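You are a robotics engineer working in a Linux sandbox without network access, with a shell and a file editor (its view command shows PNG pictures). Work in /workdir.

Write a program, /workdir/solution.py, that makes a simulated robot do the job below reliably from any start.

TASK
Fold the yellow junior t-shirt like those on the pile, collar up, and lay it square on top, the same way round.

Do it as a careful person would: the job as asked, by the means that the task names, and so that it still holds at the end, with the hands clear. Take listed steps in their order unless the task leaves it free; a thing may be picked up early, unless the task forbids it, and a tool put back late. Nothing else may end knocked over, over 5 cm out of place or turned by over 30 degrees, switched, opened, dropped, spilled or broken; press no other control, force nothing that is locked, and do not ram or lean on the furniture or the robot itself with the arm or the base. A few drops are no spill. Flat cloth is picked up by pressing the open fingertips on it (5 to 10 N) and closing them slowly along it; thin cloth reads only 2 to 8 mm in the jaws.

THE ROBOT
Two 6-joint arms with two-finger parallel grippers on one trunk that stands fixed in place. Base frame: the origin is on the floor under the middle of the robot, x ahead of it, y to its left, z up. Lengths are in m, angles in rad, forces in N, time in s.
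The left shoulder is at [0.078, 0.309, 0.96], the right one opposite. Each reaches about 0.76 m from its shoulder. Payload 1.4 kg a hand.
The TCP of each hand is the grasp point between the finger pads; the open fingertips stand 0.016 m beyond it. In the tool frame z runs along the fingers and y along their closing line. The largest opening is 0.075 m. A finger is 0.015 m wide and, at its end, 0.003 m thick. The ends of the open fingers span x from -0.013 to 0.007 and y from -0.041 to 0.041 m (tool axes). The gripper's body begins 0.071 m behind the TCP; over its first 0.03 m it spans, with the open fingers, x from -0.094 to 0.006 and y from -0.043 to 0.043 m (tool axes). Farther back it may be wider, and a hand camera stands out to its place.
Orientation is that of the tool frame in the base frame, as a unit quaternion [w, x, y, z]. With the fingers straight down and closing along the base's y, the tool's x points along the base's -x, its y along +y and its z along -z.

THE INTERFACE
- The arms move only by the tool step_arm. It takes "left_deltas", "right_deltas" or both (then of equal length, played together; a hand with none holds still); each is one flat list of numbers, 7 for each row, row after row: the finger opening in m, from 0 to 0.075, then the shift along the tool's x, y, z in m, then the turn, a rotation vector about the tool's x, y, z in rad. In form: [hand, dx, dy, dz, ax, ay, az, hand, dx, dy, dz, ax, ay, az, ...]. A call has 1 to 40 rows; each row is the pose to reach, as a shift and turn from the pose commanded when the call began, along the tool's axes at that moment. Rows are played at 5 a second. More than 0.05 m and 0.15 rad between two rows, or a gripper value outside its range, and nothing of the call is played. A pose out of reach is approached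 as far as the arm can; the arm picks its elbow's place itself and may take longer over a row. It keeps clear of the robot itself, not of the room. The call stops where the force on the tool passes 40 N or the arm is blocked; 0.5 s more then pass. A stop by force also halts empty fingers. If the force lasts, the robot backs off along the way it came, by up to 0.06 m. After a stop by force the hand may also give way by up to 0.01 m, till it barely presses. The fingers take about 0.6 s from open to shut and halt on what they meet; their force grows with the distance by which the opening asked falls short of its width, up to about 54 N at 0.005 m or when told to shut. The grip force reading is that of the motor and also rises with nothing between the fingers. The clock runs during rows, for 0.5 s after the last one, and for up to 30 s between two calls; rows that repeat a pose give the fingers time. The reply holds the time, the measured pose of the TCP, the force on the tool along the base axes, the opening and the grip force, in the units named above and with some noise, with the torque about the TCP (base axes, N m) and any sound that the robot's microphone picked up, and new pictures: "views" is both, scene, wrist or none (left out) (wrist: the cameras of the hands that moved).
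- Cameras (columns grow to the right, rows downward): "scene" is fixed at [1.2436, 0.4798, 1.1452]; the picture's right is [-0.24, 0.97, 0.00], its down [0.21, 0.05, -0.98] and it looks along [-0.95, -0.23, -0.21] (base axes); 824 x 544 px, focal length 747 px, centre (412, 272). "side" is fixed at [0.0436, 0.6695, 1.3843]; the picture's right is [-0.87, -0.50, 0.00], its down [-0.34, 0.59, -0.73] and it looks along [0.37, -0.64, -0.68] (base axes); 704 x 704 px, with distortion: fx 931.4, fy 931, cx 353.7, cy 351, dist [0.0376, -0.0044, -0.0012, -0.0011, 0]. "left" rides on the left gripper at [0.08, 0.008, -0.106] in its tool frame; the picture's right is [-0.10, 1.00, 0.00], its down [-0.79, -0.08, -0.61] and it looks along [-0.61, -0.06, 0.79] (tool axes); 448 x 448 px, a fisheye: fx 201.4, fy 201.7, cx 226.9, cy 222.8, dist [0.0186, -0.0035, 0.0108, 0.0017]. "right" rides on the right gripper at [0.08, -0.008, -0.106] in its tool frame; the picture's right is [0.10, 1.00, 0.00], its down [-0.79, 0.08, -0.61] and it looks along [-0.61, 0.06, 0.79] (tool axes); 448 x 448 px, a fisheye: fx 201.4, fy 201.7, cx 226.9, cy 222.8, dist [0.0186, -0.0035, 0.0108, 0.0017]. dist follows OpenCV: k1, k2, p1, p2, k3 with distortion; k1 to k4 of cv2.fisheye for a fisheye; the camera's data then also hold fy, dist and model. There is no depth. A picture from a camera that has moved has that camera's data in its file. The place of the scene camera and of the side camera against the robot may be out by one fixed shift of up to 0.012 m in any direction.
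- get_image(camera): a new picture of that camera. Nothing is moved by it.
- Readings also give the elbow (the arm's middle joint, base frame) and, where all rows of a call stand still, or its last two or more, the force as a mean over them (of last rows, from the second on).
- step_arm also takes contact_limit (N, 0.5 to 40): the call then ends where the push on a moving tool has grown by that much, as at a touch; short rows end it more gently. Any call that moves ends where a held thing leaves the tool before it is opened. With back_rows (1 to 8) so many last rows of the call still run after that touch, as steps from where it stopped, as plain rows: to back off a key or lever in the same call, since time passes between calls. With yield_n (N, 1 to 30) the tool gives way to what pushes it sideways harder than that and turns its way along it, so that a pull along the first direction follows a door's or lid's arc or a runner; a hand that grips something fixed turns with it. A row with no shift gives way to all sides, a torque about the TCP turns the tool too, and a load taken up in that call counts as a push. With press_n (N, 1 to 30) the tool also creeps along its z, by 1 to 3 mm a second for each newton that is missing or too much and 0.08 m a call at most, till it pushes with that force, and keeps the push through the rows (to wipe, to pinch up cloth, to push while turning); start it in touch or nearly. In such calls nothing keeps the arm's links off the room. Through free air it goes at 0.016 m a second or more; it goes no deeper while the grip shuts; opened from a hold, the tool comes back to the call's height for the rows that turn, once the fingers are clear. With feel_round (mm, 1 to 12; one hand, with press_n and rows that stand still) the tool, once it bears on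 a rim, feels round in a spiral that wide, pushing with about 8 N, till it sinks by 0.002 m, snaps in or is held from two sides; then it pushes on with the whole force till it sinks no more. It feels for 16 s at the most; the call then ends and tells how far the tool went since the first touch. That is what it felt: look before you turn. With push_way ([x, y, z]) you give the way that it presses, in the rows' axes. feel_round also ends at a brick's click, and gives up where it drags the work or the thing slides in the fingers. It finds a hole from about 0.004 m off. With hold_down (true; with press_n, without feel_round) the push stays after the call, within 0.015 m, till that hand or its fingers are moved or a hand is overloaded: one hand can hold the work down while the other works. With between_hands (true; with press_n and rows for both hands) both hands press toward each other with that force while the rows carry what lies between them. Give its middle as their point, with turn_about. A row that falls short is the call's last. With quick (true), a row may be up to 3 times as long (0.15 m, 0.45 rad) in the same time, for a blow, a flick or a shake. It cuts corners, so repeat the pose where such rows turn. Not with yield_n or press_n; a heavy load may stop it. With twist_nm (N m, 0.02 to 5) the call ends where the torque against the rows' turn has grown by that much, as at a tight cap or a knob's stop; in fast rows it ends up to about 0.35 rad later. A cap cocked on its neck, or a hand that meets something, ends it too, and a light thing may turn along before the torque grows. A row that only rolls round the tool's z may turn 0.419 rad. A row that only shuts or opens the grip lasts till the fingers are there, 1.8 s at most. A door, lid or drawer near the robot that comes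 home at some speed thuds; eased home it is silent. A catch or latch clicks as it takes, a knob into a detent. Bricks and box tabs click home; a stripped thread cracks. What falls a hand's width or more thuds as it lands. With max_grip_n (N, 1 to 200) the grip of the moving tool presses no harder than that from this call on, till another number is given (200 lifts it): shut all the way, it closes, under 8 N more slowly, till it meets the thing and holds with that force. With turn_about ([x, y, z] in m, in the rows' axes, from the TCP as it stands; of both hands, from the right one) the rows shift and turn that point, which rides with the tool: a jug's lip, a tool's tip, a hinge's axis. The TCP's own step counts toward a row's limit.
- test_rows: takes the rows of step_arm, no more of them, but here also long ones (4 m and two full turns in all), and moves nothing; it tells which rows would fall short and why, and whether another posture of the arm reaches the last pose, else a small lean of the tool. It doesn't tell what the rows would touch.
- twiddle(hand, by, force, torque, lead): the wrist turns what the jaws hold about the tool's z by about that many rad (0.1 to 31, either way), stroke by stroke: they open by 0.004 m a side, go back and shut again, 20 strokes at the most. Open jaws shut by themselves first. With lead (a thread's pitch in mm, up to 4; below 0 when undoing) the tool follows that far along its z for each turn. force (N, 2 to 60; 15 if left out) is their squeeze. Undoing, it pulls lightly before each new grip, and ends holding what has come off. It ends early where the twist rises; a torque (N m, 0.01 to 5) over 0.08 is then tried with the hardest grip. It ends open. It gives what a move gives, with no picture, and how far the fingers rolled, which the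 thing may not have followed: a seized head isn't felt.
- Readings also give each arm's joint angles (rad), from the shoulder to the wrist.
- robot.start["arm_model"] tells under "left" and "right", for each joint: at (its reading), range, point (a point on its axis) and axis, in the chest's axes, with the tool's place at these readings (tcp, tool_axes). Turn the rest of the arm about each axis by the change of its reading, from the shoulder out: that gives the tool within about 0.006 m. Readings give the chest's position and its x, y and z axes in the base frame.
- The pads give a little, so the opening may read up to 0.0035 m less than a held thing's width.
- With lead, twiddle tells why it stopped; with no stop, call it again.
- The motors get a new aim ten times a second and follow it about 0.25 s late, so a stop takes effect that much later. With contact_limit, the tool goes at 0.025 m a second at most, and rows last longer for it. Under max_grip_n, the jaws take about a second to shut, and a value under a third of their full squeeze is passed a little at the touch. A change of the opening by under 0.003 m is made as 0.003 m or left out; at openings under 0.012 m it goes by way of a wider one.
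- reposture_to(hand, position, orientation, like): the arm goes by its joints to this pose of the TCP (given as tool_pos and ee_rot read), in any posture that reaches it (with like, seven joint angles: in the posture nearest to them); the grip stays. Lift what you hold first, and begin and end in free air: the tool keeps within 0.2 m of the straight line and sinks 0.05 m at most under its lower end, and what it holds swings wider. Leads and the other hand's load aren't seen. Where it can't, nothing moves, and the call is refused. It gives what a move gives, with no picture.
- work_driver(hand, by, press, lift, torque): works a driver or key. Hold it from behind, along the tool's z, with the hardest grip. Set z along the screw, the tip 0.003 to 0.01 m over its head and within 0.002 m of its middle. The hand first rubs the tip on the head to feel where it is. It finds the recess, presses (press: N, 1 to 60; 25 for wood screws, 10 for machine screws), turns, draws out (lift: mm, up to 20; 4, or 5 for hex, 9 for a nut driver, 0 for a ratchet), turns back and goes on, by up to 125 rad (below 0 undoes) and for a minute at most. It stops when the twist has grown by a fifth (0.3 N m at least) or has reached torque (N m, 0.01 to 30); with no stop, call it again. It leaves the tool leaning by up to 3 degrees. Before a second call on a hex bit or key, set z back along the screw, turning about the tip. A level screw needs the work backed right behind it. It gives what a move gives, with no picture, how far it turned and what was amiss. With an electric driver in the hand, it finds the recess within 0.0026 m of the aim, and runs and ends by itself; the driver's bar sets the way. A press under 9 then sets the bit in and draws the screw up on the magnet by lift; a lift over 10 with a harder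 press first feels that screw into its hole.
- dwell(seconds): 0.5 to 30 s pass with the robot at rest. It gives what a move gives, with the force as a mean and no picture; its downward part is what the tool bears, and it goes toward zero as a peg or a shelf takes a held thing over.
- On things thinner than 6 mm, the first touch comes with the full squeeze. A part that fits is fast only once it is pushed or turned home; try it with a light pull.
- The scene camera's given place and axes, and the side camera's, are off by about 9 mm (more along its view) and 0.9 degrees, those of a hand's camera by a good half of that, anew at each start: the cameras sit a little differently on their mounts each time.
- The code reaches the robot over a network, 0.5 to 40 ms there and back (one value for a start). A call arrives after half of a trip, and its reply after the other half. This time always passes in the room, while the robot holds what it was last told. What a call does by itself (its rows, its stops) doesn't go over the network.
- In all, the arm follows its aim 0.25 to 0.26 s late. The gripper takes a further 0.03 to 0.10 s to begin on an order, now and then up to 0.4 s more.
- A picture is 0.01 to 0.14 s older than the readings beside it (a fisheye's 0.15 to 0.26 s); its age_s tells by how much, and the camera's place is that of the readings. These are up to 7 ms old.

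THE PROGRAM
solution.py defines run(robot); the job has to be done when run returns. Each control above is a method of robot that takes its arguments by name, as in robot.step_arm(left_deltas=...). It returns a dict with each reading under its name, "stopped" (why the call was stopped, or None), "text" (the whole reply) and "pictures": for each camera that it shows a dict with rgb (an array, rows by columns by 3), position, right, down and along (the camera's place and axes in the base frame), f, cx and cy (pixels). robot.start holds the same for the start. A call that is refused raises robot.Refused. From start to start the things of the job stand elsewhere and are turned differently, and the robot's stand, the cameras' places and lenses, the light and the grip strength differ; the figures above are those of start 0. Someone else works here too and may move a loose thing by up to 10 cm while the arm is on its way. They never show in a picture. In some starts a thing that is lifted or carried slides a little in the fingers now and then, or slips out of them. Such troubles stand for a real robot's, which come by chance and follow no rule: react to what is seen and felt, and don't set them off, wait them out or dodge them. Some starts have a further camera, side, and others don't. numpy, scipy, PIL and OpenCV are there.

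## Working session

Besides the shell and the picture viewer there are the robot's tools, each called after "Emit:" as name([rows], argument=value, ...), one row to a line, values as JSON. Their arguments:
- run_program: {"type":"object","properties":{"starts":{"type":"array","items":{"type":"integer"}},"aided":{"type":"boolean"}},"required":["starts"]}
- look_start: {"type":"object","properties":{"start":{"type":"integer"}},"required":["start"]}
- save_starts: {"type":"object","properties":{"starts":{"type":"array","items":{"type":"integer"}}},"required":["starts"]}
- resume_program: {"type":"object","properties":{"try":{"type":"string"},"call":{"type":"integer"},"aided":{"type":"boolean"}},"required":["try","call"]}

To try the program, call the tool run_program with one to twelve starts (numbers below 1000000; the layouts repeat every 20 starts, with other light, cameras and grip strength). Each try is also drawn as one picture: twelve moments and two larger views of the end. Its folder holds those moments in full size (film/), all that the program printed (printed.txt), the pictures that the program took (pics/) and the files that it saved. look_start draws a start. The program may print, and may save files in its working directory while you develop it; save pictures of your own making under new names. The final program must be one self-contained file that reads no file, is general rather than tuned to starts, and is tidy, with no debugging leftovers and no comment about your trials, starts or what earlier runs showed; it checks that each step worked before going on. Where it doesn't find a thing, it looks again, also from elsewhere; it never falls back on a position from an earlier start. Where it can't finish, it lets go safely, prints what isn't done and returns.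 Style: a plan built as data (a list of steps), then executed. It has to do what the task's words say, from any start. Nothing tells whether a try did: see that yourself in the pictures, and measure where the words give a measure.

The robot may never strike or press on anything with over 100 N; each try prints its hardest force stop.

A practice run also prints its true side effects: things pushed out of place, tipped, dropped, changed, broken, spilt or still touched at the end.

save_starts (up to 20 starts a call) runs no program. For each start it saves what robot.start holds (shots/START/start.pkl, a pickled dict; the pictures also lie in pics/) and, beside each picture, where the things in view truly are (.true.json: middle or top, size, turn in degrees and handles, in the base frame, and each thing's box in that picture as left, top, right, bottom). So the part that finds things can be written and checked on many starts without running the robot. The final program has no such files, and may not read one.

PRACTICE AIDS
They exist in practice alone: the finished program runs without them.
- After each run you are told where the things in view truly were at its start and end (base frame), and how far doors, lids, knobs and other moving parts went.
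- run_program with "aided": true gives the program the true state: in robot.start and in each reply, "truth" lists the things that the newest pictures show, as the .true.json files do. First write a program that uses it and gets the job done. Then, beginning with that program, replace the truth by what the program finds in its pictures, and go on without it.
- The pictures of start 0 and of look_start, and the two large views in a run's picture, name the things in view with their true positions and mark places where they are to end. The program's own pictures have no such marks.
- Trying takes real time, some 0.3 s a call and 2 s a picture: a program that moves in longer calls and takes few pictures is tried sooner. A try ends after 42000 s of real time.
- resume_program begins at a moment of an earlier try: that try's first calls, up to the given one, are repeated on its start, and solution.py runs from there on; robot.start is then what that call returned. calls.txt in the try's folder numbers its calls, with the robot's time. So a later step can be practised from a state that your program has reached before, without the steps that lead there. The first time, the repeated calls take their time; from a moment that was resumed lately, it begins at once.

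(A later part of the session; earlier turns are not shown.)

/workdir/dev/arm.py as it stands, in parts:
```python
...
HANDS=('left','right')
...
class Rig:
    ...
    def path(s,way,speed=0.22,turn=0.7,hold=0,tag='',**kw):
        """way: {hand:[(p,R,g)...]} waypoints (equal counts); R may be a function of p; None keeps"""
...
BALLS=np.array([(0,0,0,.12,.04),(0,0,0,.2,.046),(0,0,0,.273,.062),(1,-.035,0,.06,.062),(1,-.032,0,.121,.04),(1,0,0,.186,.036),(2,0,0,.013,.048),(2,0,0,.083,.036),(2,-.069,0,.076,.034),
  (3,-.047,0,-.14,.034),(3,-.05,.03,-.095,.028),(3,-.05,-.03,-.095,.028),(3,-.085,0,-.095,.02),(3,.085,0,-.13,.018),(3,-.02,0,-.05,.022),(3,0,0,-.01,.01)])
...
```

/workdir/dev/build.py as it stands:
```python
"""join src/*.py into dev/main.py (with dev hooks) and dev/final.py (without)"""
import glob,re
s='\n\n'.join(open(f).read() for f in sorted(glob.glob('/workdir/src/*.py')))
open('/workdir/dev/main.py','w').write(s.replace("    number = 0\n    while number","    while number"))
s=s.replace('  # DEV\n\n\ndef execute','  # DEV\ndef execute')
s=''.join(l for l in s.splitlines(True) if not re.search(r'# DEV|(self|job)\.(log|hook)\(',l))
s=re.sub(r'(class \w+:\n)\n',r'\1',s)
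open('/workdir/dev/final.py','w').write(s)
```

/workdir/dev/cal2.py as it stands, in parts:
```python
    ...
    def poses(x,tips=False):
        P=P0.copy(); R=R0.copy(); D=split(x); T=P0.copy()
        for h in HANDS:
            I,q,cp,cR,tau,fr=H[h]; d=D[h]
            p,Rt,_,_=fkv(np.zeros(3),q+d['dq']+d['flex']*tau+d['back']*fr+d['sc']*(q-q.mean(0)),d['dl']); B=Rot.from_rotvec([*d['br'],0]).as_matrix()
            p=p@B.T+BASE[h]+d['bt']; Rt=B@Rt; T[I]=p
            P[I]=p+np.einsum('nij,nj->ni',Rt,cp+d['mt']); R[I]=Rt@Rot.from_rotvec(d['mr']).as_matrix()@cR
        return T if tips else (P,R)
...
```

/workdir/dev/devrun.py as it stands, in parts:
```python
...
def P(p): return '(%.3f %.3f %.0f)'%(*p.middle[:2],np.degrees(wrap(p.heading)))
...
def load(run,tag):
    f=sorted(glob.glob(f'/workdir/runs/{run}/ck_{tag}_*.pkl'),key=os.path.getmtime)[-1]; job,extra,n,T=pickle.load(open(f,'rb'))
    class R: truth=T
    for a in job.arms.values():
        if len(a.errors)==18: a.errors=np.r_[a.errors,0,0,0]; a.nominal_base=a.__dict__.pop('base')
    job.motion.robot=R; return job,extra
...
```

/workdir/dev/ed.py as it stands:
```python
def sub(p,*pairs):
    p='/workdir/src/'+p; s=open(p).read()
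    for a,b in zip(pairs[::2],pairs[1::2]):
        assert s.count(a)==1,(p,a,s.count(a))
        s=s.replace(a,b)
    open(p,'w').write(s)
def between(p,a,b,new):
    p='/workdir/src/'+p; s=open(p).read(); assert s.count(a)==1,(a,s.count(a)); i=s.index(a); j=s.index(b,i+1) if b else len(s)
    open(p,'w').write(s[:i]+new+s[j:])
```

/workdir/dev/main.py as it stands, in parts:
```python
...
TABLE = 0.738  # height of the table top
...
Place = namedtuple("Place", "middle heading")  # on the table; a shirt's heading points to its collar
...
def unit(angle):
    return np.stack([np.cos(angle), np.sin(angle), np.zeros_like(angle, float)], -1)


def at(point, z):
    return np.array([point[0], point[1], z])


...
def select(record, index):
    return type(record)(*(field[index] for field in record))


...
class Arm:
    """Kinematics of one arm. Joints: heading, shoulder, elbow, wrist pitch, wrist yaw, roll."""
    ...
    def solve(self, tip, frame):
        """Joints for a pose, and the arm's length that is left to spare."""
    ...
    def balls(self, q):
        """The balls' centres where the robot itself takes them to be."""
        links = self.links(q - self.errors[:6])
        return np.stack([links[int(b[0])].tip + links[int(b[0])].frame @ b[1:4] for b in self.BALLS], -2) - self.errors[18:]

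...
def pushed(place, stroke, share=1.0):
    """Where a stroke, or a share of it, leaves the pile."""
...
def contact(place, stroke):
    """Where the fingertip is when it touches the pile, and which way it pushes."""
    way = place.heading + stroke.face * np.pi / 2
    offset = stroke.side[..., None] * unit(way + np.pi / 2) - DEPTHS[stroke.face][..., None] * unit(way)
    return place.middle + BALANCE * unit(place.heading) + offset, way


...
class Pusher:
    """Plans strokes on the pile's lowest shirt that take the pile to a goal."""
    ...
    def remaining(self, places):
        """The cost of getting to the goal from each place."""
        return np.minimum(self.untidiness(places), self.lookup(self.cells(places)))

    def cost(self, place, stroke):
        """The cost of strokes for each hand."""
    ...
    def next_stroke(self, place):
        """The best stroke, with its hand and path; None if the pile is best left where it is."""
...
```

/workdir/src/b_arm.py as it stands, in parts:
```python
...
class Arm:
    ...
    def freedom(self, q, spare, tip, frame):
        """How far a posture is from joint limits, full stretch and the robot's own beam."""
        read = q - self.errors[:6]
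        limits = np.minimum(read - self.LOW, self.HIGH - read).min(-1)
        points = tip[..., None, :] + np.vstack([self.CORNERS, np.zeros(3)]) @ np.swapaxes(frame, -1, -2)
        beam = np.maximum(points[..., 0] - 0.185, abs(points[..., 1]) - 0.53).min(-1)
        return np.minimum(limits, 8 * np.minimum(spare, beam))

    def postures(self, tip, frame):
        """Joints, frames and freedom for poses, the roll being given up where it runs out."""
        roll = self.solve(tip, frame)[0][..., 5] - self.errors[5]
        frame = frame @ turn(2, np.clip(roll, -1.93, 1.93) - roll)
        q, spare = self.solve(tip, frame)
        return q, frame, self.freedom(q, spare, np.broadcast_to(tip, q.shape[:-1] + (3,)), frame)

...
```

View /workdir/v/s.png

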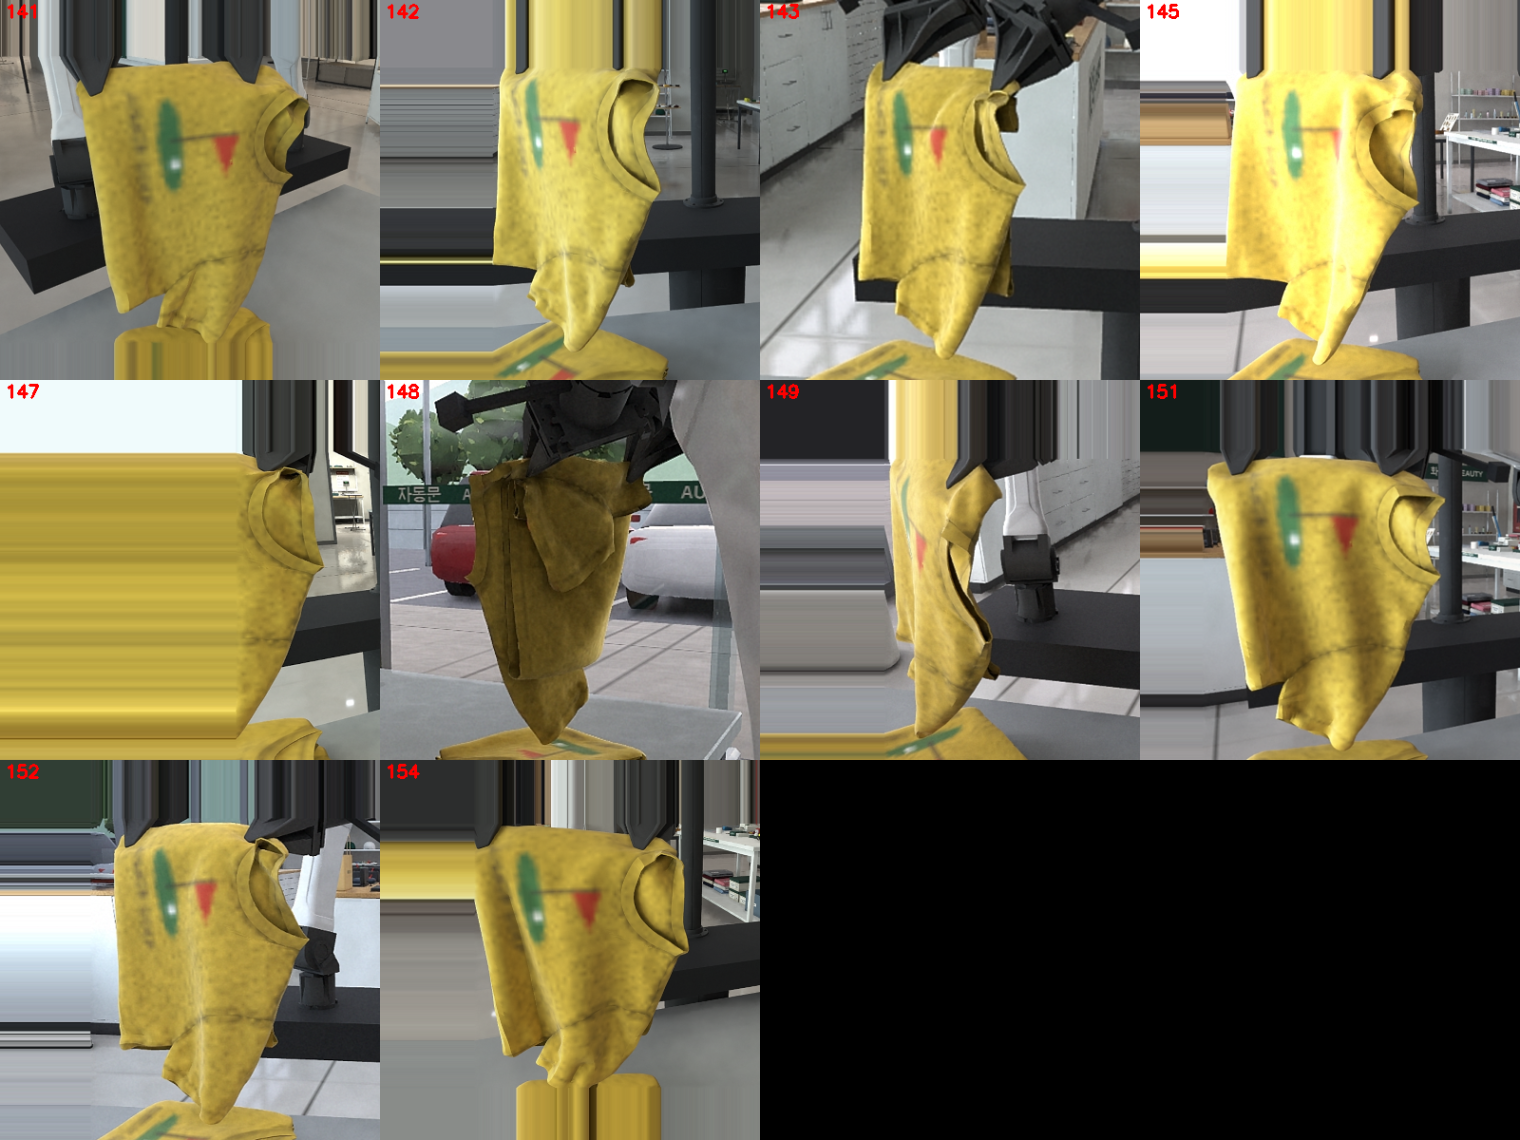

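```bash
cd /workdir; awk '/>> return_pile/{f=1} f' runs/080_start143/log.txt | cut -c1-230 | head -60; echo; awk '/>> return_pile/{f=1} f' runs/080_start151/log.txt | grep -v "^ *[0-9]* \|level\|end" | cut -c1-200 | head -70; cat dev/spy.py
```

```text
>> return_pile
  [128] step_arm t=380.9 real=4 rows=17 stop=None l:[0.364, 0.418, 0.99] F[5, 1, 2] g0.0139 r:[0.344, -0.187, 0.891] F[2, 1, -1] g0.0014
  [129] step_arm t=382.9 real=2 rows=7 stop=None r:[0.347, -0.18, 0.765] F[-1, -1, 2] g0.0014
  [130] step_arm t=384.4 real=1 rows=5 stop=None r:[0.347, -0.18, 0.754] F[-8, 2, 12] g0.0013
    level 0.0091
  [131] step_arm t=389.1 real=80 rows=21 stop=None r:[0.47, -0.211, 0.76] F[1, 0, -1] g0.0014
    end 0.0120
  [132] step_arm t=390.9 real=1 rows=6 stop=None r:[0.467, -0.216, 0.889] F[1, -1, -2] g0.0014
   stroke right Stroke(face=np.int64(3), side=np.float64(0.049777777777777775), distance=np.float64(0.073)) Place(middle=array([ 0.472, -0.35 ,  0.   ]), heading=np.float64(0.42679204544929594))
  [133] step_arm t=393.2 real=3 rows=9 stop=None l:[0.364, 0.418, 0.99] F[3, 1, 1] g0.0139 r:[0.485, -0.33, 0.94] F[-5, 0, -1] g0.0154
  pile (0.468 -0.348 14) true (0.464 -0.349 14) (0.464 -0.346 15) (0.464 -0.345 16)
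  [134] step_arm t=395.3 real=2 rows=7 stop=None l:[0.364, 0.418, 0.99] F[3, 0, 1] g0.0139 r:[0.429, -0.224, 0.904] F[1, 1, 1] g0.0018
  [135] step_arm t=397.2 real=1 rows=7 stop=None r:[0.43, -0.222, 0.767] F[-1, 0, 1] g0.0018
  [136] step_arm t=398.7 real=1 rows=5 stop=None r:[0.432, -0.222, 0.757] F[-4, -1, 7] g0.0014
    level 0.0071
  [137] step_arm t=403.1 real=58 rows=19 stop=None r:[0.438, -0.327, 0.764] F[0, 0, 0] g0.0018
    end 0.0097
  [138] step_arm t=405.0 real=2 rows=7 stop=None r:[0.428, -0.33, 0.903] F[-1, 0, -2] g0.0018
   stroke right Stroke(face=np.int64(3), side=np.float64(-0.014222222222222228), distance=np.float64(0.095)) Place(middle=array([ 0.5  , -0.435,  0.   ]), heading=np.float64(0.46124644533722825))
  [139] step_arm t=410.4 real=6 rows=24 stop=None l:[0.363, 0.418, 0.99] F[2, 1, 0] g0.0139 r:[0.538, -0.469, 0.938] F[-2, 2, -1] g0.0148
  pile (0.499 -0.440 20) true (0.496 -0.439 23) (0.495 -0.443 24) (0.493 -0.439 24)
  [140] step_arm t=415.0 real=3 rows=20 stop=None l:[0.363, 0.418, 0.99] F[2, 1, 0] g0.0139 r:[0.49, -0.303, 0.9] F[-2, -1, 1] g0.0031
  [141] step_arm t=417.0 real=2 rows=7 stop=None r:[0.487, -0.304, 0.76] F[-3, -2, 1] g0.0031
  [142] step_arm t=418.5 real=1 rows=5 stop=None r:[0.489, -0.305, 0.753] F[-8, 1, 8] g0.003
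    level 0.0062
  [143] step_arm t=423.2 real=69 rows=21 stop=None r:[0.567, -0.414, 0.762] F[-7, -2, 2] g0.0031
    end 0.0059
  [144] step_arm t=425.2 real=2 rows=7 stop=None r:[0.557, -0.415, 0.896] F[2, 0, -2] g0.0031
   stroke right Stroke(face=np.int64(3), side=np.float64(0.03555555555555554), distance=np.float64(0.095)) Place(middle=array([ 0.507, -0.538,  0.   ]), heading=np.float64(-0.19789750796886174))
  [145] step_arm t=428.3 real=4 rows=13 stop=None l:[0.362, 0.418, 0.99] F[1, 0, 0] g0.0139 r:[0.508, -0.469, 0.97] F[6, -1, 1] g0.0151
  pile (0.498 -0.537 -23) true (0.489 -0.533 -23) (0.487 -0.532 -22) (0.488 -0.528 -21)
  [146] step_arm t=434.2 real=4 rows=26 stop=None l:[0.362, 0.418, 0.99] F[2, 0, 1] g0.0139 r:[0.344, -0.525, 0.881] F[2, -3, 0] g0.002
  [147] step_arm t=436.1 real=1 rows=7 stop=None r:[0.346, -0.531, 0.752] F[-1, 2, 2] g0.002
  [148] step_arm t=437.6 real=1 rows=5 stop=None r:[0.351, -0.536, 0.74] F[-8, 3, 12] g0.0018
    level 0.0091
  [149] step_arm t=439.4 real=1 rows=13 stop=stopped in row 6 (right hand): the force on the tool passed its limit at 40 N (the readings are from after the stop); the commanded pose is now the measured one r:[0.353, -0.533, 0.743]
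>> SETBACK Setback('a move ended early (stopped in row 6 (right hand): the force on the tool passed its limit at 40 N (the readings are from after the stop); the commanded pose is now the measured one)')
  [151] step_arm t=441.4 real=2 rows=7 stop=None l:[0.362, 0.417, 1.007] F[4, 2, 2] g0.0139 r:[0.346, -0.526, 0.886] F[-1, 1, -3] g0.002
>> return_pile
  [152] step_arm t=447.5 real=6 rows=28 stop=None l:[0.362, 0.417, 0.994] F[-1, 0, 0] g0.0139 r:[0.492, -0.468, 0.976] F[-7, 2, -3] g0.015
  [153] step_arm t=453.2 real=4 rows=25 stop=None l:[0.362, 0.417, 0.994] F[0, 0, 0] g0.0139 r:[0.358, -0.486, 0.878] F[4, -2, 0] g0.0034
  [154] step_arm t=455.1 real=2 rows=7 stop=None r:[0.36, -0.491, 0.748] F[-1, 2, 3] g0.0034
  [155] step_arm t=456.6 real=1 rows=5 stop=None r:[0.367, -0.495, 0.738] F[-18, 6, 23] g0.0031
    level 0.0094
  [156] step_arm t=458.4 real=10 rows=12 stop=stopped in row 6 (right hand): the force on the tool passed its limit at 40 N (the readings are from after the stop); the commanded pose is now the measured one r:[0.369, -0.494, 0.742
>> SETBACK Setback('a move ended early (stopped in row 6 (right hand): the force on the tool passed its limit at 40 N (the readings are from after the stop); the commanded pose is now the measured one)')
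  [158] step_arm t=460.5 real=2 rows=7 stop=None l:[0.361, 0.417, 1.01] F[6, 2, 3] g0.0139 r:[0.362, -0.489, 0.882] F[0, 1, -2] g0.0034
>> return_pile
  [159] step_arm t=466.6 real=6 rows=28 stop=None l:[0.361, 0.417, 0.996] F[-2, 0, 0] g0.0139 r:[0.494, -0.465, 0.975] F[-5, 1, -3] g0.0154
>> done
  final open 0.29 hem [[0.594, -0.543, 0.804], [0.566, -0.595, 0.804]] sleeves [[0.544, -0.544, 0.803], [0.479, -0.578, 0.813]] neck [0.599, -0.557, 0.806] corners [[0.433, -0.409, 0.825], [0.367, -0.571, 0.824], [0.551, -0.667, 0

>> return_pile
>> return_pile
>> return_pile
>> done
"""dev only: robot proxy that logs calls and keeps pictures"""
import time,pickle,zlib,numpy as np
def log(*a):
    with open('log.txt','a') as f: print(*a,file=f)
class Spy:
    def __init__(s,robot): s.r=robot; s.start=robot.start; s.Refused=robot.Refused; s.m=None; s.n=0; s.truth=robot.start.get('truth')
    def __getattr__(s,name):
        f=getattr(s.r,name)
        def call(**kw):
            t=time.time(); o=f(**kw); s.n+=1
            if o.get('truth'): s.truth=o['truth']
            if 'clock' in o and name!='test_rows':
                rows=max([len(v)//7 for k,v in kw.items() if k.endswith('_deltas')]+[0])
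                log(f"  [{s.n}] {name} t={o['clock']} real={time.time()-t:.0f} rows={rows} stop={o.get('stopped')}",
                  *[f"{h[0]}:{np.round(o[h+'_tool_pos'],3).tolist()} F{np.round(o.get(h+'_mean force',o[h+'_force'])).astype(int).tolist()} g{o[h+'_opening']}" for h in('left','right') if h+'_deltas' in kw or kw.get('hand')==h])
                for l in o['text'].split('\n'):
                    if any(k in l for k in('out of reach','short','sound','thud')): log('     !',l[:300])
            return o
        return call
```

```bash
cd /workdir; awk '/>> return_pile/{f=1} f' runs/080_start151/log.txt | grep -E "stroke|pile \(|SETBACK|!" | sed -e 's/np.float64//g; s/np.int64//g; s/Place(middle=array//' | cut -c1-170; grep -B8 SETBACK runs/080_start151/log.txt | cut -c1-220; cd dev; cat > /tmp/a.py <<'E'
from devrun import *
job,_=load('080_start143','laid')
pu=job.way_back; pl=Place(np.array([.498,-.537,0]),rad(-23))
for k in range(2):
    h,st,(poses,f)=pu.next_stroke(pl); print(h,st); arm=job.arms[h]
    q=arm.solve(*poses)[0]; print(np.degrees(q).round()); print(poses.tip); print('tilt',np.degrees(np.arccos(-poses.frame[:,2,2])).round())
    print('lowest body',((poses.frame@Pusher.HAND.T)[:,2]+poses.tip[:,2:]).min(1)-TABLE,(poses.frame@Pusher.HAND.T)[:,2].argmin(1)); B=arm.balls(q); print((B[...,2]-Arm.BALLS[:,4]-TABLE).min(0).round(3)); print(B[0].round(3))
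    pu.failed.append(contact(pl,st)[0])
E
PYTHONPATH=. python3 /tmp/a.py
```

```text
     ! left hand out of reach, approached as far as the arm can: row 7 (row 7: the arm would meet the robot's body; short by 0.006 m and 0.0 rad)
     ! left hand out of reach, approached as far as the arm can: row 3 (row 3: the arm would meet the robot's body; short by 0.006 m and 0.0 rad)
     ! left hand out of reach, approached as far as the arm can: row 3 (row 3: the arm would meet the robot's body; short by 0.005 m and 0.0 rad)
     ! left hand out of reach, approached as far as the arm can: row 3 (row 3: the arm would meet the robot's body; short by 0.005 m and 0.0 rad)
>> SETBACK Setback('a move ended early (out of reach)')
   stroke right Stroke(face=(0), side=(0.017999999999999995), distance=(0.018)) ([ 0.442, -0.344,  0.   ]), heading=(1.2169336757671525))
  pile (0.446 -0.333 71) true (0.449 -0.330 72) (0.450 -0.330 72) (0.448 -0.333 74)
   stroke right Stroke(face=(2), side=(0.006000000000000003), distance=(0.018)) ([ 0.44, -0.35,  0.  ]), heading=(1.217440326509144))
  pile (0.441 -0.351 66) true (0.444 -0.346 67) (0.441 -0.347 67) (0.440 -0.349 69)
   stroke right Stroke(face=(2), side=(-0.023999999999999997), distance=(0.018)) ([ 0.434, -0.367,  0.   ]), heading=(1.218291839722314))
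  pile (0.436 -0.364 67) true (0.439 -0.360 68) (0.437 -0.360 68) (0.436 -0.363 70)
   stroke right Stroke(face=(0), side=(-0.018000000000000002), distance=(0.018)) ([ 0.442, -0.347,  0.   ]), heading=(1.2253784434573654))
  pile (0.440 -0.338 71) true (0.444 -0.335 72) (0.445 -0.336 72) (0.443 -0.339 74)
   stroke right Stroke(face=(2), side=(0.006000000000000003), distance=(0.018)) ([ 0.435, -0.355,  0.   ]), heading=(1.2257119753755834))
  pile (0.435 -0.356 66) true (0.439 -0.352 67) (0.436 -0.353 67) (0.435 -0.356 69)
   stroke right Stroke(face=(0), side=(-0.023999999999999997), distance=(0.018)) ([ 0.442, -0.339,  0.   ]), heading=(1.2222993844031234))
  pile (0.441 -0.335 73) true (0.443 -0.331 73) (0.445 -0.331 73) (0.444 -0.334 75)
   stroke right Stroke(face=(2), side=(0.017999999999999995), distance=(0.018)) ([ 0.435, -0.352,  0.   ]), heading=(1.2157737586191084))
  pile (0.435 -0.352 65) true (0.439 -0.348 66) (0.435 -0.349 66) (0.433 -0.351 67)
   stroke right Stroke(face=(0), side=(-0.030000000000000002), distance=(0.018)) ([ 0.442, -0.335,  0.   ]), heading=(1.2154634404375957))
  pile (0.438 -0.330 71) true (0.442 -0.327 72) (0.443 -0.328 72) (0.441 -0.330 74)
   stroke right Stroke(face=(2), side=(0.006000000000000003), distance=(0.018)) ([ 0.432, -0.347,  0.   ]), heading=(1.2241166119889249))
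  pile (0.435 -0.350 65) true (0.438 -0.345 66) (0.435 -0.346 66) (0.433 -0.349 68)
   stroke right Stroke(face=(0), side=(-0.030000000000000002), distance=(0.018)) ([ 0.441, -0.333,  0.   ]), heading=(1.2249668624100913))
  pile (0.438 -0.329 72) true (0.442 -0.325 73) (0.444 -0.326 73) (0.442 -0.328 75)
   stroke right Stroke(face=(2), side=(0.011999999999999993), distance=(0.018)) ([ 0.433, -0.347,  0.   ]), heading=(1.220293266114438))
  pile (0.433 -0.348 66) true (0.437 -0.343 66) (0.434 -0.344 67) (0.432 -0.346 68)
   stroke right Stroke(face=(0), side=(-0.023999999999999997), distance=(0.018)) ([ 0.439, -0.331,  0.   ]), heading=(1.218172103604781))
  pile (0.438 -0.327 72) true (0.442 -0.323 73) (0.443 -0.323 73) (0.441 -0.326 74)
   stroke right Stroke(face=(2), side=(0.011999999999999993), distance=(0.018)) ([ 0.432, -0.344,  0.   ]), heading=(1.2247877741642244))
  pile (0.432 -0.345 65) true (0.437 -0.340 66) (0.434 -0.341 67) (0.432 -0.343 68)
   stroke right Stroke(face=(0), side=(-0.012000000000000005), distance=(0.018)) ([ 0.439, -0.328,  0.   ]), heading=(1.1753569781104796))
  pile (0.439 -0.315 69) true (0.443 -0.317 69) (0.441 -0.317 69) (0.439 -0.319 70)
>> SETBACK Setback('a move ended early (stopped in row 5 (right hand): the force on the tool passed its limit at 40 N (the readings are from after the stop); the commande
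   stroke right Stroke(face=(2), side=(0.02999999999999999), distance=(0.018)) ([ 0.431, -0.333,  0.   ]), heading=(1.0990217783624192))
  pile (0.437 -0.332 60) true (0.441 -0.332 60) (0.436 -0.333 60) (0.432 -0.335 61)
   stroke right Stroke(face=(0), side=(0.054), distance=(0.018)) ([ 0.448, -0.318,  0.   ]), heading=(0.883508642226048))
  pile (0.456 -0.308 50) true (0.461 -0.310 50) (0.457 -0.312 50) (0.453 -0.313 52)
   stroke right Stroke(face=(3), side=(0.049777777777777775), distance=(0.073)) ([ 0.498, -0.373,  0.   ]), heading=(0.27986474681441487))
  pile (0.491 -0.376 7) true (0.494 -0.377 7) (0.496 -0.370 7) (0.492 -0.368 8)
   stroke right Stroke(face=(3), side=(-0.035555555555555556), distance=(0.073)) ([ 0.514, -0.441,  0.   ]), heading=(0.550367717497424))
  pile (0.519 -0.448 32) true (0.526 -0.444 32) (0.525 -0.447 32) (0.520 -0.447 34)
   stroke right Stroke(face=(0), side=(0.011999999999999993), distance=(0.018)) ([ 0.534, -0.44 ,  0.   ]), heading=(0.5170489402932644))
  pile (0.545 -0.427 32) true (0.551 -0.426 32) (0.550 -0.429 32) (0.546 -0.429 34)
     ! left hand out of reach, approached as far as the arm can: row 3 (row 3: the arm would meet the robot's body; short by 0.006 m and 0.0 rad)
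  [146] reposture_to t=430.2 real=1 rows=0 stop=None l:[0.326, -0.271, 0.769] F[1, -2, 0] g0.0014
  [147] step_arm t=431.4 real=1 rows=3 stop=None l:[0.326, -0.271, 0.768] F[-2, 5, 1] g0.0014
     ! left hand out of reach, approached as far as the arm can: row 3 (row 3: the arm would meet the robot's body; short by 0.005 m and 0.0 rad)
  [148] reposture_to t=432.1 real=1 rows=0 stop=None l:[0.326, -0.271, 0.768] F[1, -4, 0] g0.0014
  [149] step_arm t=433.2 real=1 rows=3 stop=None l:[0.326, -0.271, 0.768] F[0, 1, 1] g0.0014
     ! left hand out of reach, approached as far as the arm can: row 3 (row 3: the arm would meet the robot's body; short by 0.005 m and 0.0 rad)
  [150] reposture_to t=434.0 real=1 rows=0 stop=None l:[0.327, -0.271, 0.768] F[0, -2, -1] g0.0014
>> SETBACK Setback('a move ended early (out of reach)')
--
    end 0.0055
  [236] step_arm t=651.6 real=1 rows=7 stop=None r:[0.394, -0.482, 0.898] F[0, 1, -2] g0.0018
   stroke right Stroke(face=np.int64(0), side=np.float64(-0.012000000000000005), distance=np.float64(0.018)) Place(middle=array([ 0.439, -0.328,  0.   ]), heading=np.float64(1.1753569781104796))
  [237] step_arm t=655.4 real=4 rows=16 stop=None l:[0.351, 0.414, 0.981] F[0, 0, 0] g0.0151 r:[0.429, -0.254, 0.929] F[6, 1, 1] g0.0148
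  pile (0.439 -0.315 69) true (0.443 -0.317 69) (0.441 -0.317 69) (0.439 -0.319 70)
  [238] step_arm t=658.4 real=2 rows=8 stop=None l:[0.352, 0.414, 0.981] F[0, 0, 0] g0.0151 r:[0.327, -0.203, 0.901] F[2, 4, -1] g0.0083
  [239] step_arm t=660.5 real=2 rows=7 stop=None r:[0.334, -0.195, 0.771] F[-1, -2, 0] g0.0054
  [240] step_arm t=662.4 real=1 rows=5 stop=stopped in row 5 (right hand): the force on the tool passed its limit at 40 N (the readings are from after the stop); the commanded pose is now the measured one r:[0.335, -0.19
>> SETBACK Setback('a move ended early (stopped in row 5 (right hand): the force on the tool passed its limit at 40 N (the readings are from after the stop); the commanded pose is now the measured one)')Traceback (most recent call last):
  File "/tmp/a.py", line 1, in <module>
    from devrun import *
  File "/workdir/dev/devrun.py", line 3, in <module>
    import main
  File "/workdir/dev/main.py", line 5, in <module>
    import cv2
ModuleNotFoundError: No module named 'cv2'
```

```bash
cd /workdir/dev; python3 - < /tmp/a.py; grep -n "\[14[0-5]\]" ../runs/080_start151/log.txt | cut -c1-200;  grep -n "\[24[0-1]\]" ../runs/080_start151/log.txt | cut -c170-300
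```

```text
right Stroke(face=np.int64(0), side=np.float64(-0.054), distance=np.float64(0.018))
[[-54.  42. 146. -48.  21.  80.]
 [-51.  43. 141. -44.  19.  82.]
 [-52.  44. 138. -41.  21.  82.]
 [-51.  44. 136. -42.  20.  74.]
 [-52.  45. 134. -40.  21.  74.]
 [-52.  46. 131. -37.  23.  74.]
 [-55.  44. 135. -39.  24.  73.]]
[[ 0.341 -0.539  0.742]
 [ 0.364 -0.548  0.741]
 [ 0.371 -0.556  0.742]
 [ 0.377 -0.563  0.741]
 [ 0.382 -0.569  0.741]
 [ 0.388 -0.575  0.741]
 [ 0.365 -0.569  0.741]]
tilt [44. 44. 44. 46. 45. 45. 45.]
lowest body [0.012 0.012 0.011 0.014 0.014 0.013 0.013] [1 1 1 1 1 1 1]
[ 0.267  0.317  0.352  0.301  0.264  0.196  0.111  0.067  0.115  0.042  0.032 -0.005  0.014  0.066 -0.009 -0.023]
[[ 0.119 -0.381  1.05 ]
 [ 0.15  -0.423  1.11 ]
 [ 0.178 -0.463  1.164]
 [ 0.2   -0.492  1.103]
 [ 0.203 -0.496  1.042]
 [ 0.189 -0.477  0.973]
 [ 0.199 -0.49   0.897]
 [ 0.223 -0.524  0.841]
 [ 0.253 -0.566  0.887]
 [ 0.241 -0.535  0.814]
 [ 0.283 -0.566  0.798]
 [ 0.25  -0.533  0.761]
 [ 0.246 -0.577  0.773]
 [ 0.324 -0.434  0.832]
 [ 0.311 -0.537  0.751]
 [ 0.346 -0.532  0.725]]
right Stroke(face=np.int64(0), side=np.float64(-0.012000000000000005), distance=np.float64(0.028999999999999998))
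[[-43.  40. 151. -53.  10.  82.]
 [-41.  41. 146. -48.   9.  82.]
 [-41.  41. 143. -46.   9.  83.]
 [-41.  42. 141. -45.   9.  83.]
 [-41.  42. 139. -44.   9.  83.]
 [-41.  42. 138. -42.   9.  84.]
 [-43.  40. 140. -39.  11.  83.]]
[[ 0.357 -0.501  0.741]
 [ 0.38  -0.51   0.741]
 [ 0.389 -0.516  0.741]
 [ 0.396 -0.52   0.741]
 [ 0.402 -0.524  0.741]
 [ 0.409 -0.528  0.741]
 [ 0.387 -0.52   0.741]]
tilt [43. 43. 43. 43. 43. 43. 40.]
lowest body [0.016 0.016 0.016 0.016 0.016 0.016 0.016] [1 1 1 1 1 1 1]
[ 0.271  0.325  0.363  0.306  0.267  0.203  0.116  0.073  0.124  0.049  0.039  0.001  0.027  0.064 -0.007 -0.025]
[[ 0.13  -0.366  1.053]
 [ 0.168 -0.401  1.114]
 [ 0.202 -0.432  1.171]
 [ 0.226 -0.455  1.106]
 [ 0.228 -0.457  1.045]
 [ 0.208 -0.438  0.978]
 [ 0.218 -0.447  0.902]
 [ 0.25  -0.477  0.847]
 [ 0.286 -0.511  0.896]
 [ 0.266 -0.492  0.821]
 [ 0.308 -0.522  0.805]
 [ 0.27  -0.495  0.767]
 [ 0.27  -0.538  0.785]
 [ 0.343 -0.385  0.82 ]
 [ 0.33  -0.498  0.753]
 [ 0.363 -0.494  0.723]]
221:  [140] step_arm t=413.6 real=4 rows=13 stop=None l:[0.385, -0.274, 1.026] F[-3, 7, -2] g0.0151 r:[0.39, -0.524, 1.008] F[-4, 2, -3] g0.0151
222:  [141] step_arm t=419.6 real=5 rows=26 stop=None l:[0.36, -0.312, 0.988] F[2, -4, 0] g0.0151 r:[0.504, -0.4, 1.049] F[4, 0, 2] g0.0151
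227:  [142] step_arm t=425.6 real=4 rows=23 stop=None l:[0.327, -0.272, 0.902] F[1, -2, 0] g0.0014 r:[0.378, -0.422, 0.986] F[0, 0, 1] g0.0151
228:  [143] step_arm t=427.6 real=2 rows=7 stop=None l:[0.326, -0.271, 0.769] F[-1, 7, 2] g0.0014
230:  [144] reposture_to t=428.3 real=1 rows=0 stop=None l:[0.326, -0.271, 0.769] F[0, -4, 0] g0.0014
231:  [145] step_arm t=429.5 real=1 rows=3 stop=None l:[0.326, -0.271, 0.768] F[-1, 2, 1] g0.0014
 commanded pose is now the measured one r:[0.335, -0.193, 0.761] F[0, 2, 0] g0.0054
```

```bash
cd /workdir/dev; sed -n 223,226p ../runs/080_start151/log.txt | cut -c1-200; cat > /tmp/a.py <<'E'
from devrun import *
job,_=load('080_start151','laid')
job.top_print=(np.zeros(3),0.)
pu=job.way_back; print(P(pu.goal),P(job.pile))
import re
for pl in [job.pile]:
    h,st,(poses,f)=pu.next_stroke(pl); print(h,st); arm=job.arms[h]
    q=arm.solve(*poses)[0]; print(np.degrees(q).round()); print(poses.tip); print('tilt',np.degrees(np.arccos(-poses.frame[:,2,2])).round())
    B=arm.balls(q); print(np.c_[B[0],Arm.BALLS[:,4]].round(3))
    strokes = pu.strokes(19, np.arange(0.018, 0.1, 0.011))
    totals = pu.cost(pl, strokes) + pu.remaining(pushed(pl, strokes))
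    for side,i in list(zip(*np.unravel_index(np.argsort(totals, axis=None)[:400], totals.shape)))[::14]:
        s=select(strokes,i); print(HANDS[side],s.face,'%.3f %.3f'%s[1:],'%.2f'%totals[side,i],contact(pl,s)[0], pu.path(HANDS[side],pl,s) is not None)
E
python3 - < /tmp/a.py; sed -n '/def feasible/,/^def [a-z]*(/p' arm.py | head -30
```

```text
  truth open 0.29 hem [[0.434, -0.284, 0.807], [0.482, -0.288, 0.808]] sleeves [[0.434, -0.324, 0.803], [0.478, -0.314, 0.818]] neck [0.474, -0.249, 0.802] corners [[0.371, -0.228, 0.803], [0.329, -0.
== CK laid call 141 t=419.6
   top print (array([-0.024, -0.002,  0.   ]), np.float64(0.005407612455577748))
>> return_pile
(0.540 -0.443 30) (0.436 -0.359 73)
left Stroke(face=np.int64(3), side=np.float64(0.056888888888888885), distance=np.float64(0.039999999999999994))
[[-76.  77.  56.   4.  30.  65.]
 [-74.  82.  46.   8.  29.  66.]
 [-71.  80.  49.   3.  26.  65.]
 [-67.  77.  52.   4.  14.  71.]
 [-65.  79.  49.   5.  12.  70.]
 [-64.  80.  47.   4.  10.  80.]
 [-64.  77.  50.  12.   8.  78.]]
[[ 0.328 -0.283  0.741]
 [ 0.352 -0.291  0.741]
 [ 0.373 -0.289  0.742]
 [ 0.389 -0.287  0.742]
 [ 0.406 -0.287  0.742]
 [ 0.424 -0.288  0.741]
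 [ 0.405 -0.273  0.741]]
tilt [51. 52. 53. 48. 49. 49. 42.]
[[ 0.093  0.167  0.987  0.04 ]
 [ 0.113  0.092  1.005  0.046]
 [ 0.13   0.023  1.022  0.062]
 [ 0.145 -0.036  1.025  0.062]
 [ 0.158 -0.088  0.995  0.04 ]
 [ 0.169 -0.13   0.938  0.036]
 [ 0.185 -0.197  0.899  0.048]
 [ 0.197 -0.244  0.849  0.036]
 [ 0.208 -0.287  0.902  0.034]
 [ 0.219 -0.263  0.829  0.034]
 [ 0.262 -0.295  0.825  0.028]
 [ 0.231 -0.276  0.778  0.028]
 [ 0.227 -0.315  0.803  0.02 ]
 [ 0.299 -0.158  0.818  0.018]
 [ 0.292 -0.282  0.773  0.022]
 [ 0.329 -0.284  0.747  0.01 ]]
right 3 0.043 0.095 0.57 [ 0.356 -0.298  0.   ] False
right 3 0.057 0.051 0.63 [ 0.36  -0.284  0.   ] False
left 3 0.050 0.051 0.66 [ 0.358 -0.291  0.   ] True
right 3 0.036 0.029 0.67 [ 0.354 -0.305  0.   ] False
left 3 0.043 0.051 0.68 [ 0.356 -0.298  0.   ] True
right 3 0.014 0.018 0.71 [ 0.348 -0.325  0.   ] False
right 3 0.028 0.062 0.73 [ 0.352 -0.312  0.   ] False
right 2 0.054 0.018 0.74 [ 0.522 -0.265  0.   ] True
right 2 0.000 0.018 0.76 [ 0.47  -0.249  0.   ] True
right 2 0.030 0.040 0.76 [ 0.499 -0.258  0.   ] True
right 2 0.054 0.029 0.77 [ 0.522 -0.265  0.   ] True
right 2 0.012 0.051 0.78 [ 0.481 -0.253  0.   ] True
right 2 -0.030 0.018 0.79 [ 0.441 -0.24   0.   ] True
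left 2 -0.042 0.018 0.81 [ 0.43  -0.237  0.   ] True
right 0 -0.018 0.029 0.82 [ 0.42  -0.473  0.   ] True
right 2 0.030 0.062 0.83 [ 0.499 -0.258  0.   ] True
right 2 0.042 0.062 0.84 [ 0.51  -0.261  0.   ] True
left 2 -0.018 0.018 0.85 [ 0.453 -0.244  0.   ] True
right 2 0.018 0.073 0.86 [ 0.487 -0.254  0.   ] True
right 0 -0.018 0.040 0.87 [ 0.42  -0.473  0.   ] True
right 3 -0.021 0.040 0.88 [ 0.338 -0.359  0.   ] False
right 2 -0.048 0.040 0.89 [ 0.424 -0.235  0.   ] True
left 2 -0.030 0.062 0.90 [ 0.441 -0.24   0.   ] True
right 0 -0.042 0.051 0.91 [ 0.443 -0.48   0.   ] True
right 0 -0.006 0.062 0.92 [ 0.409 -0.47   0.   ] True
right 0 -0.054 0.051 0.93 [ 0.455 -0.484  0.   ] True
left 2 -0.048 0.062 0.94 [ 0.424 -0.235  0.   ] True
right 2 -0.036 0.073 0.95 [ 0.435 -0.239  0.   ] True
right 0 -0.030 0.073 0.97 [ 0.432 -0.477  0.   ] True
def feasible(hand,P,R,margin=0.1):
    """lean each orientation about the arm's tangent as little as needed"""
    d=P-BASE[hand]; hd=np.arctan2(d[:,1],d[:,0]); ax=np.stack([np.sin(hd),-np.cos(hd),0*hd],-1)
    L=Rot.from_rotvec((ax[:,None]*TILTS[None,:,None]).reshape(-1,3)).as_matrix().reshape(len(P),len(TILTS),3,3)@R[:,None]
    PP=np.broadcast_to(P[:,None],L.shape[:2]+(3,))
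    roll=ik(hand,PP,L)[0][...,5]; ex=np.clip(roll,-1.93,1.93)-roll
    L=L@Rot.from_rotvec(np.outer(ex.ravel(),[0,0,1])).as_matrix().reshape(L.shape)
    m=room(hand,PP,L); k=np.argmin(abs(TILTS)[None]+30*np.maximum(0,margin-m),1); i=np.arange(len(P))
    return L[i,k],m[i,k]
def track(r,way,speed=0.2,turn=0.65,hold=0,tag='',**kw):
```

```bash
cd /workdir/dev; python3 - <<'E'
from ed import *
sub('b_arm.py','''        beam = np.maximum(points[..., 0] - 0.185, abs(points[..., 1]) - 0.53).min(-1)
        return np.minimum(limits, 8 * np.minimum(spare, beam))''','''        beam = np.maximum(points[..., 0] - 0.185, abs(points[..., 1]) - 0.53).min(-1)
        wrist = (tip - frame @ self.HAND - [0.205, np.inf, 0.89]).max(-1)
        return np.minimum(limits, 8 * np.minimum(spare, np.minimum(beam, wrist)))''')
E
python3 build.py; python3 - <<'E'
from devrun import *
job,_=load('080_start151','laid'); pu=job.way_back
for a in job.arms.values(): a.errors=Arm.USUAL.copy()
for top in (Pusher.BARE[0],Pusher.LADEN[0]):
  pu.top=top
  for hand,b in (('right',0),('right',30),('right',-40),('right',55),('left',-62)):
    out=[]
    for ang in (0,30,-30,60,-60,90,-90,120,-120,150,180):
        ok=[]
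        for r in np.arange(.2,.78,.01):
            base=at(job.arms[hand].base,TABLE); way=rad(b+ang); tip=base+r*unit(rad(b))
            ok.append(r if all((pu.postures(hand,tip+d*unit(way),way)[1]<1).sum()>2 for d in(-.025,0)) else np.nan)
        out.append('%d:%.2f-%.2f'%(ang,np.nanmin(ok+[9]),np.nanmax(ok+[0])))
    print(hand,b,' '.join(out))
E
```

```text
right 0 0:0.30-0.74 30:0.24-0.73 -30:0.24-0.73 60:0.21-0.68 -60:0.21-0.68 90:0.20-0.62 -90:0.20-0.62 120:0.20-0.52 -120:0.20-0.52 150:0.20-0.44 180:0.20-0.41
right 30 0:0.30-0.74 30:0.24-0.73 -30:0.31-0.73 60:0.20-0.68 -60:0.28-0.68 90:0.20-0.62 -90:0.24-0.62 120:0.20-0.52 -120:0.20-0.52 150:0.20-0.44 180:0.20-0.41
right -40 0:0.31-0.74 30:0.35-0.73 -30:0.26-0.73 60:0.28-0.68 -60:0.20-0.68 90:0.24-0.62 -90:0.20-0.62 120:0.21-0.52 -120:0.20-0.52 150:0.20-0.44 180:0.20-0.41
right 55 0:0.39-0.74 30:0.32-0.73 -30:0.46-0.73 60:0.24-0.68 -60:0.46-0.68 90:0.22-0.62 -90:0.41-0.62 120:0.22-0.52 -120:0.34-0.52 150:0.22-0.44 180:0.24-0.41
left -62 0:0.48-0.74 30:0.57-0.73 -30:0.37-0.73 60:0.58-0.68 -60:0.29-0.68 90:9.00-0.00 -90:0.27-0.62 120:9.00-0.00 -120:0.27-0.52 150:9.00-0.00 180:0.31-0.41
right 0 0:0.38-0.74 30:0.29-0.72 -30:0.29-0.72 60:0.23-0.67 -60:0.23-0.67 90:0.20-0.54 -90:0.20-0.54 120:0.20-0.44 -120:0.20-0.44 150:0.20-0.39 180:0.20-0.34
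right 30 0:0.38-0.74 30:0.29-0.72 -30:0.35-0.72 60:0.21-0.67 -60:0.31-0.67 90:0.20-0.54 -90:0.27-0.54 120:0.20-0.44 -120:0.21-0.44 150:0.20-0.39 180:0.20-0.34
right -40 0:0.38-0.74 30:0.40-0.72 -30:0.30-0.72 60:0.36-0.67 -60:0.21-0.67 90:0.29-0.54 -90:0.20-0.54 120:0.23-0.44 -120:0.20-0.44 150:0.20-0.39 180:0.20-0.34
right 55 0:0.44-0.74 30:0.35-0.72 -30:0.51-0.72 60:0.25-0.67 -60:0.51-0.67 90:0.22-0.54 -90:0.46-0.54 120:0.22-0.44 -120:9.00-0.00 150:0.22-0.39 180:0.24-0.34
left -62 0:0.53-0.74 30:0.60-0.72 -30:0.41-0.72 60:9.00-0.00 -60:0.30-0.67 90:9.00-0.00 -90:0.27-0.54 120:9.00-0.00 -120:0.27-0.44 150:9.00-0.00 180:0.31-0.34
```

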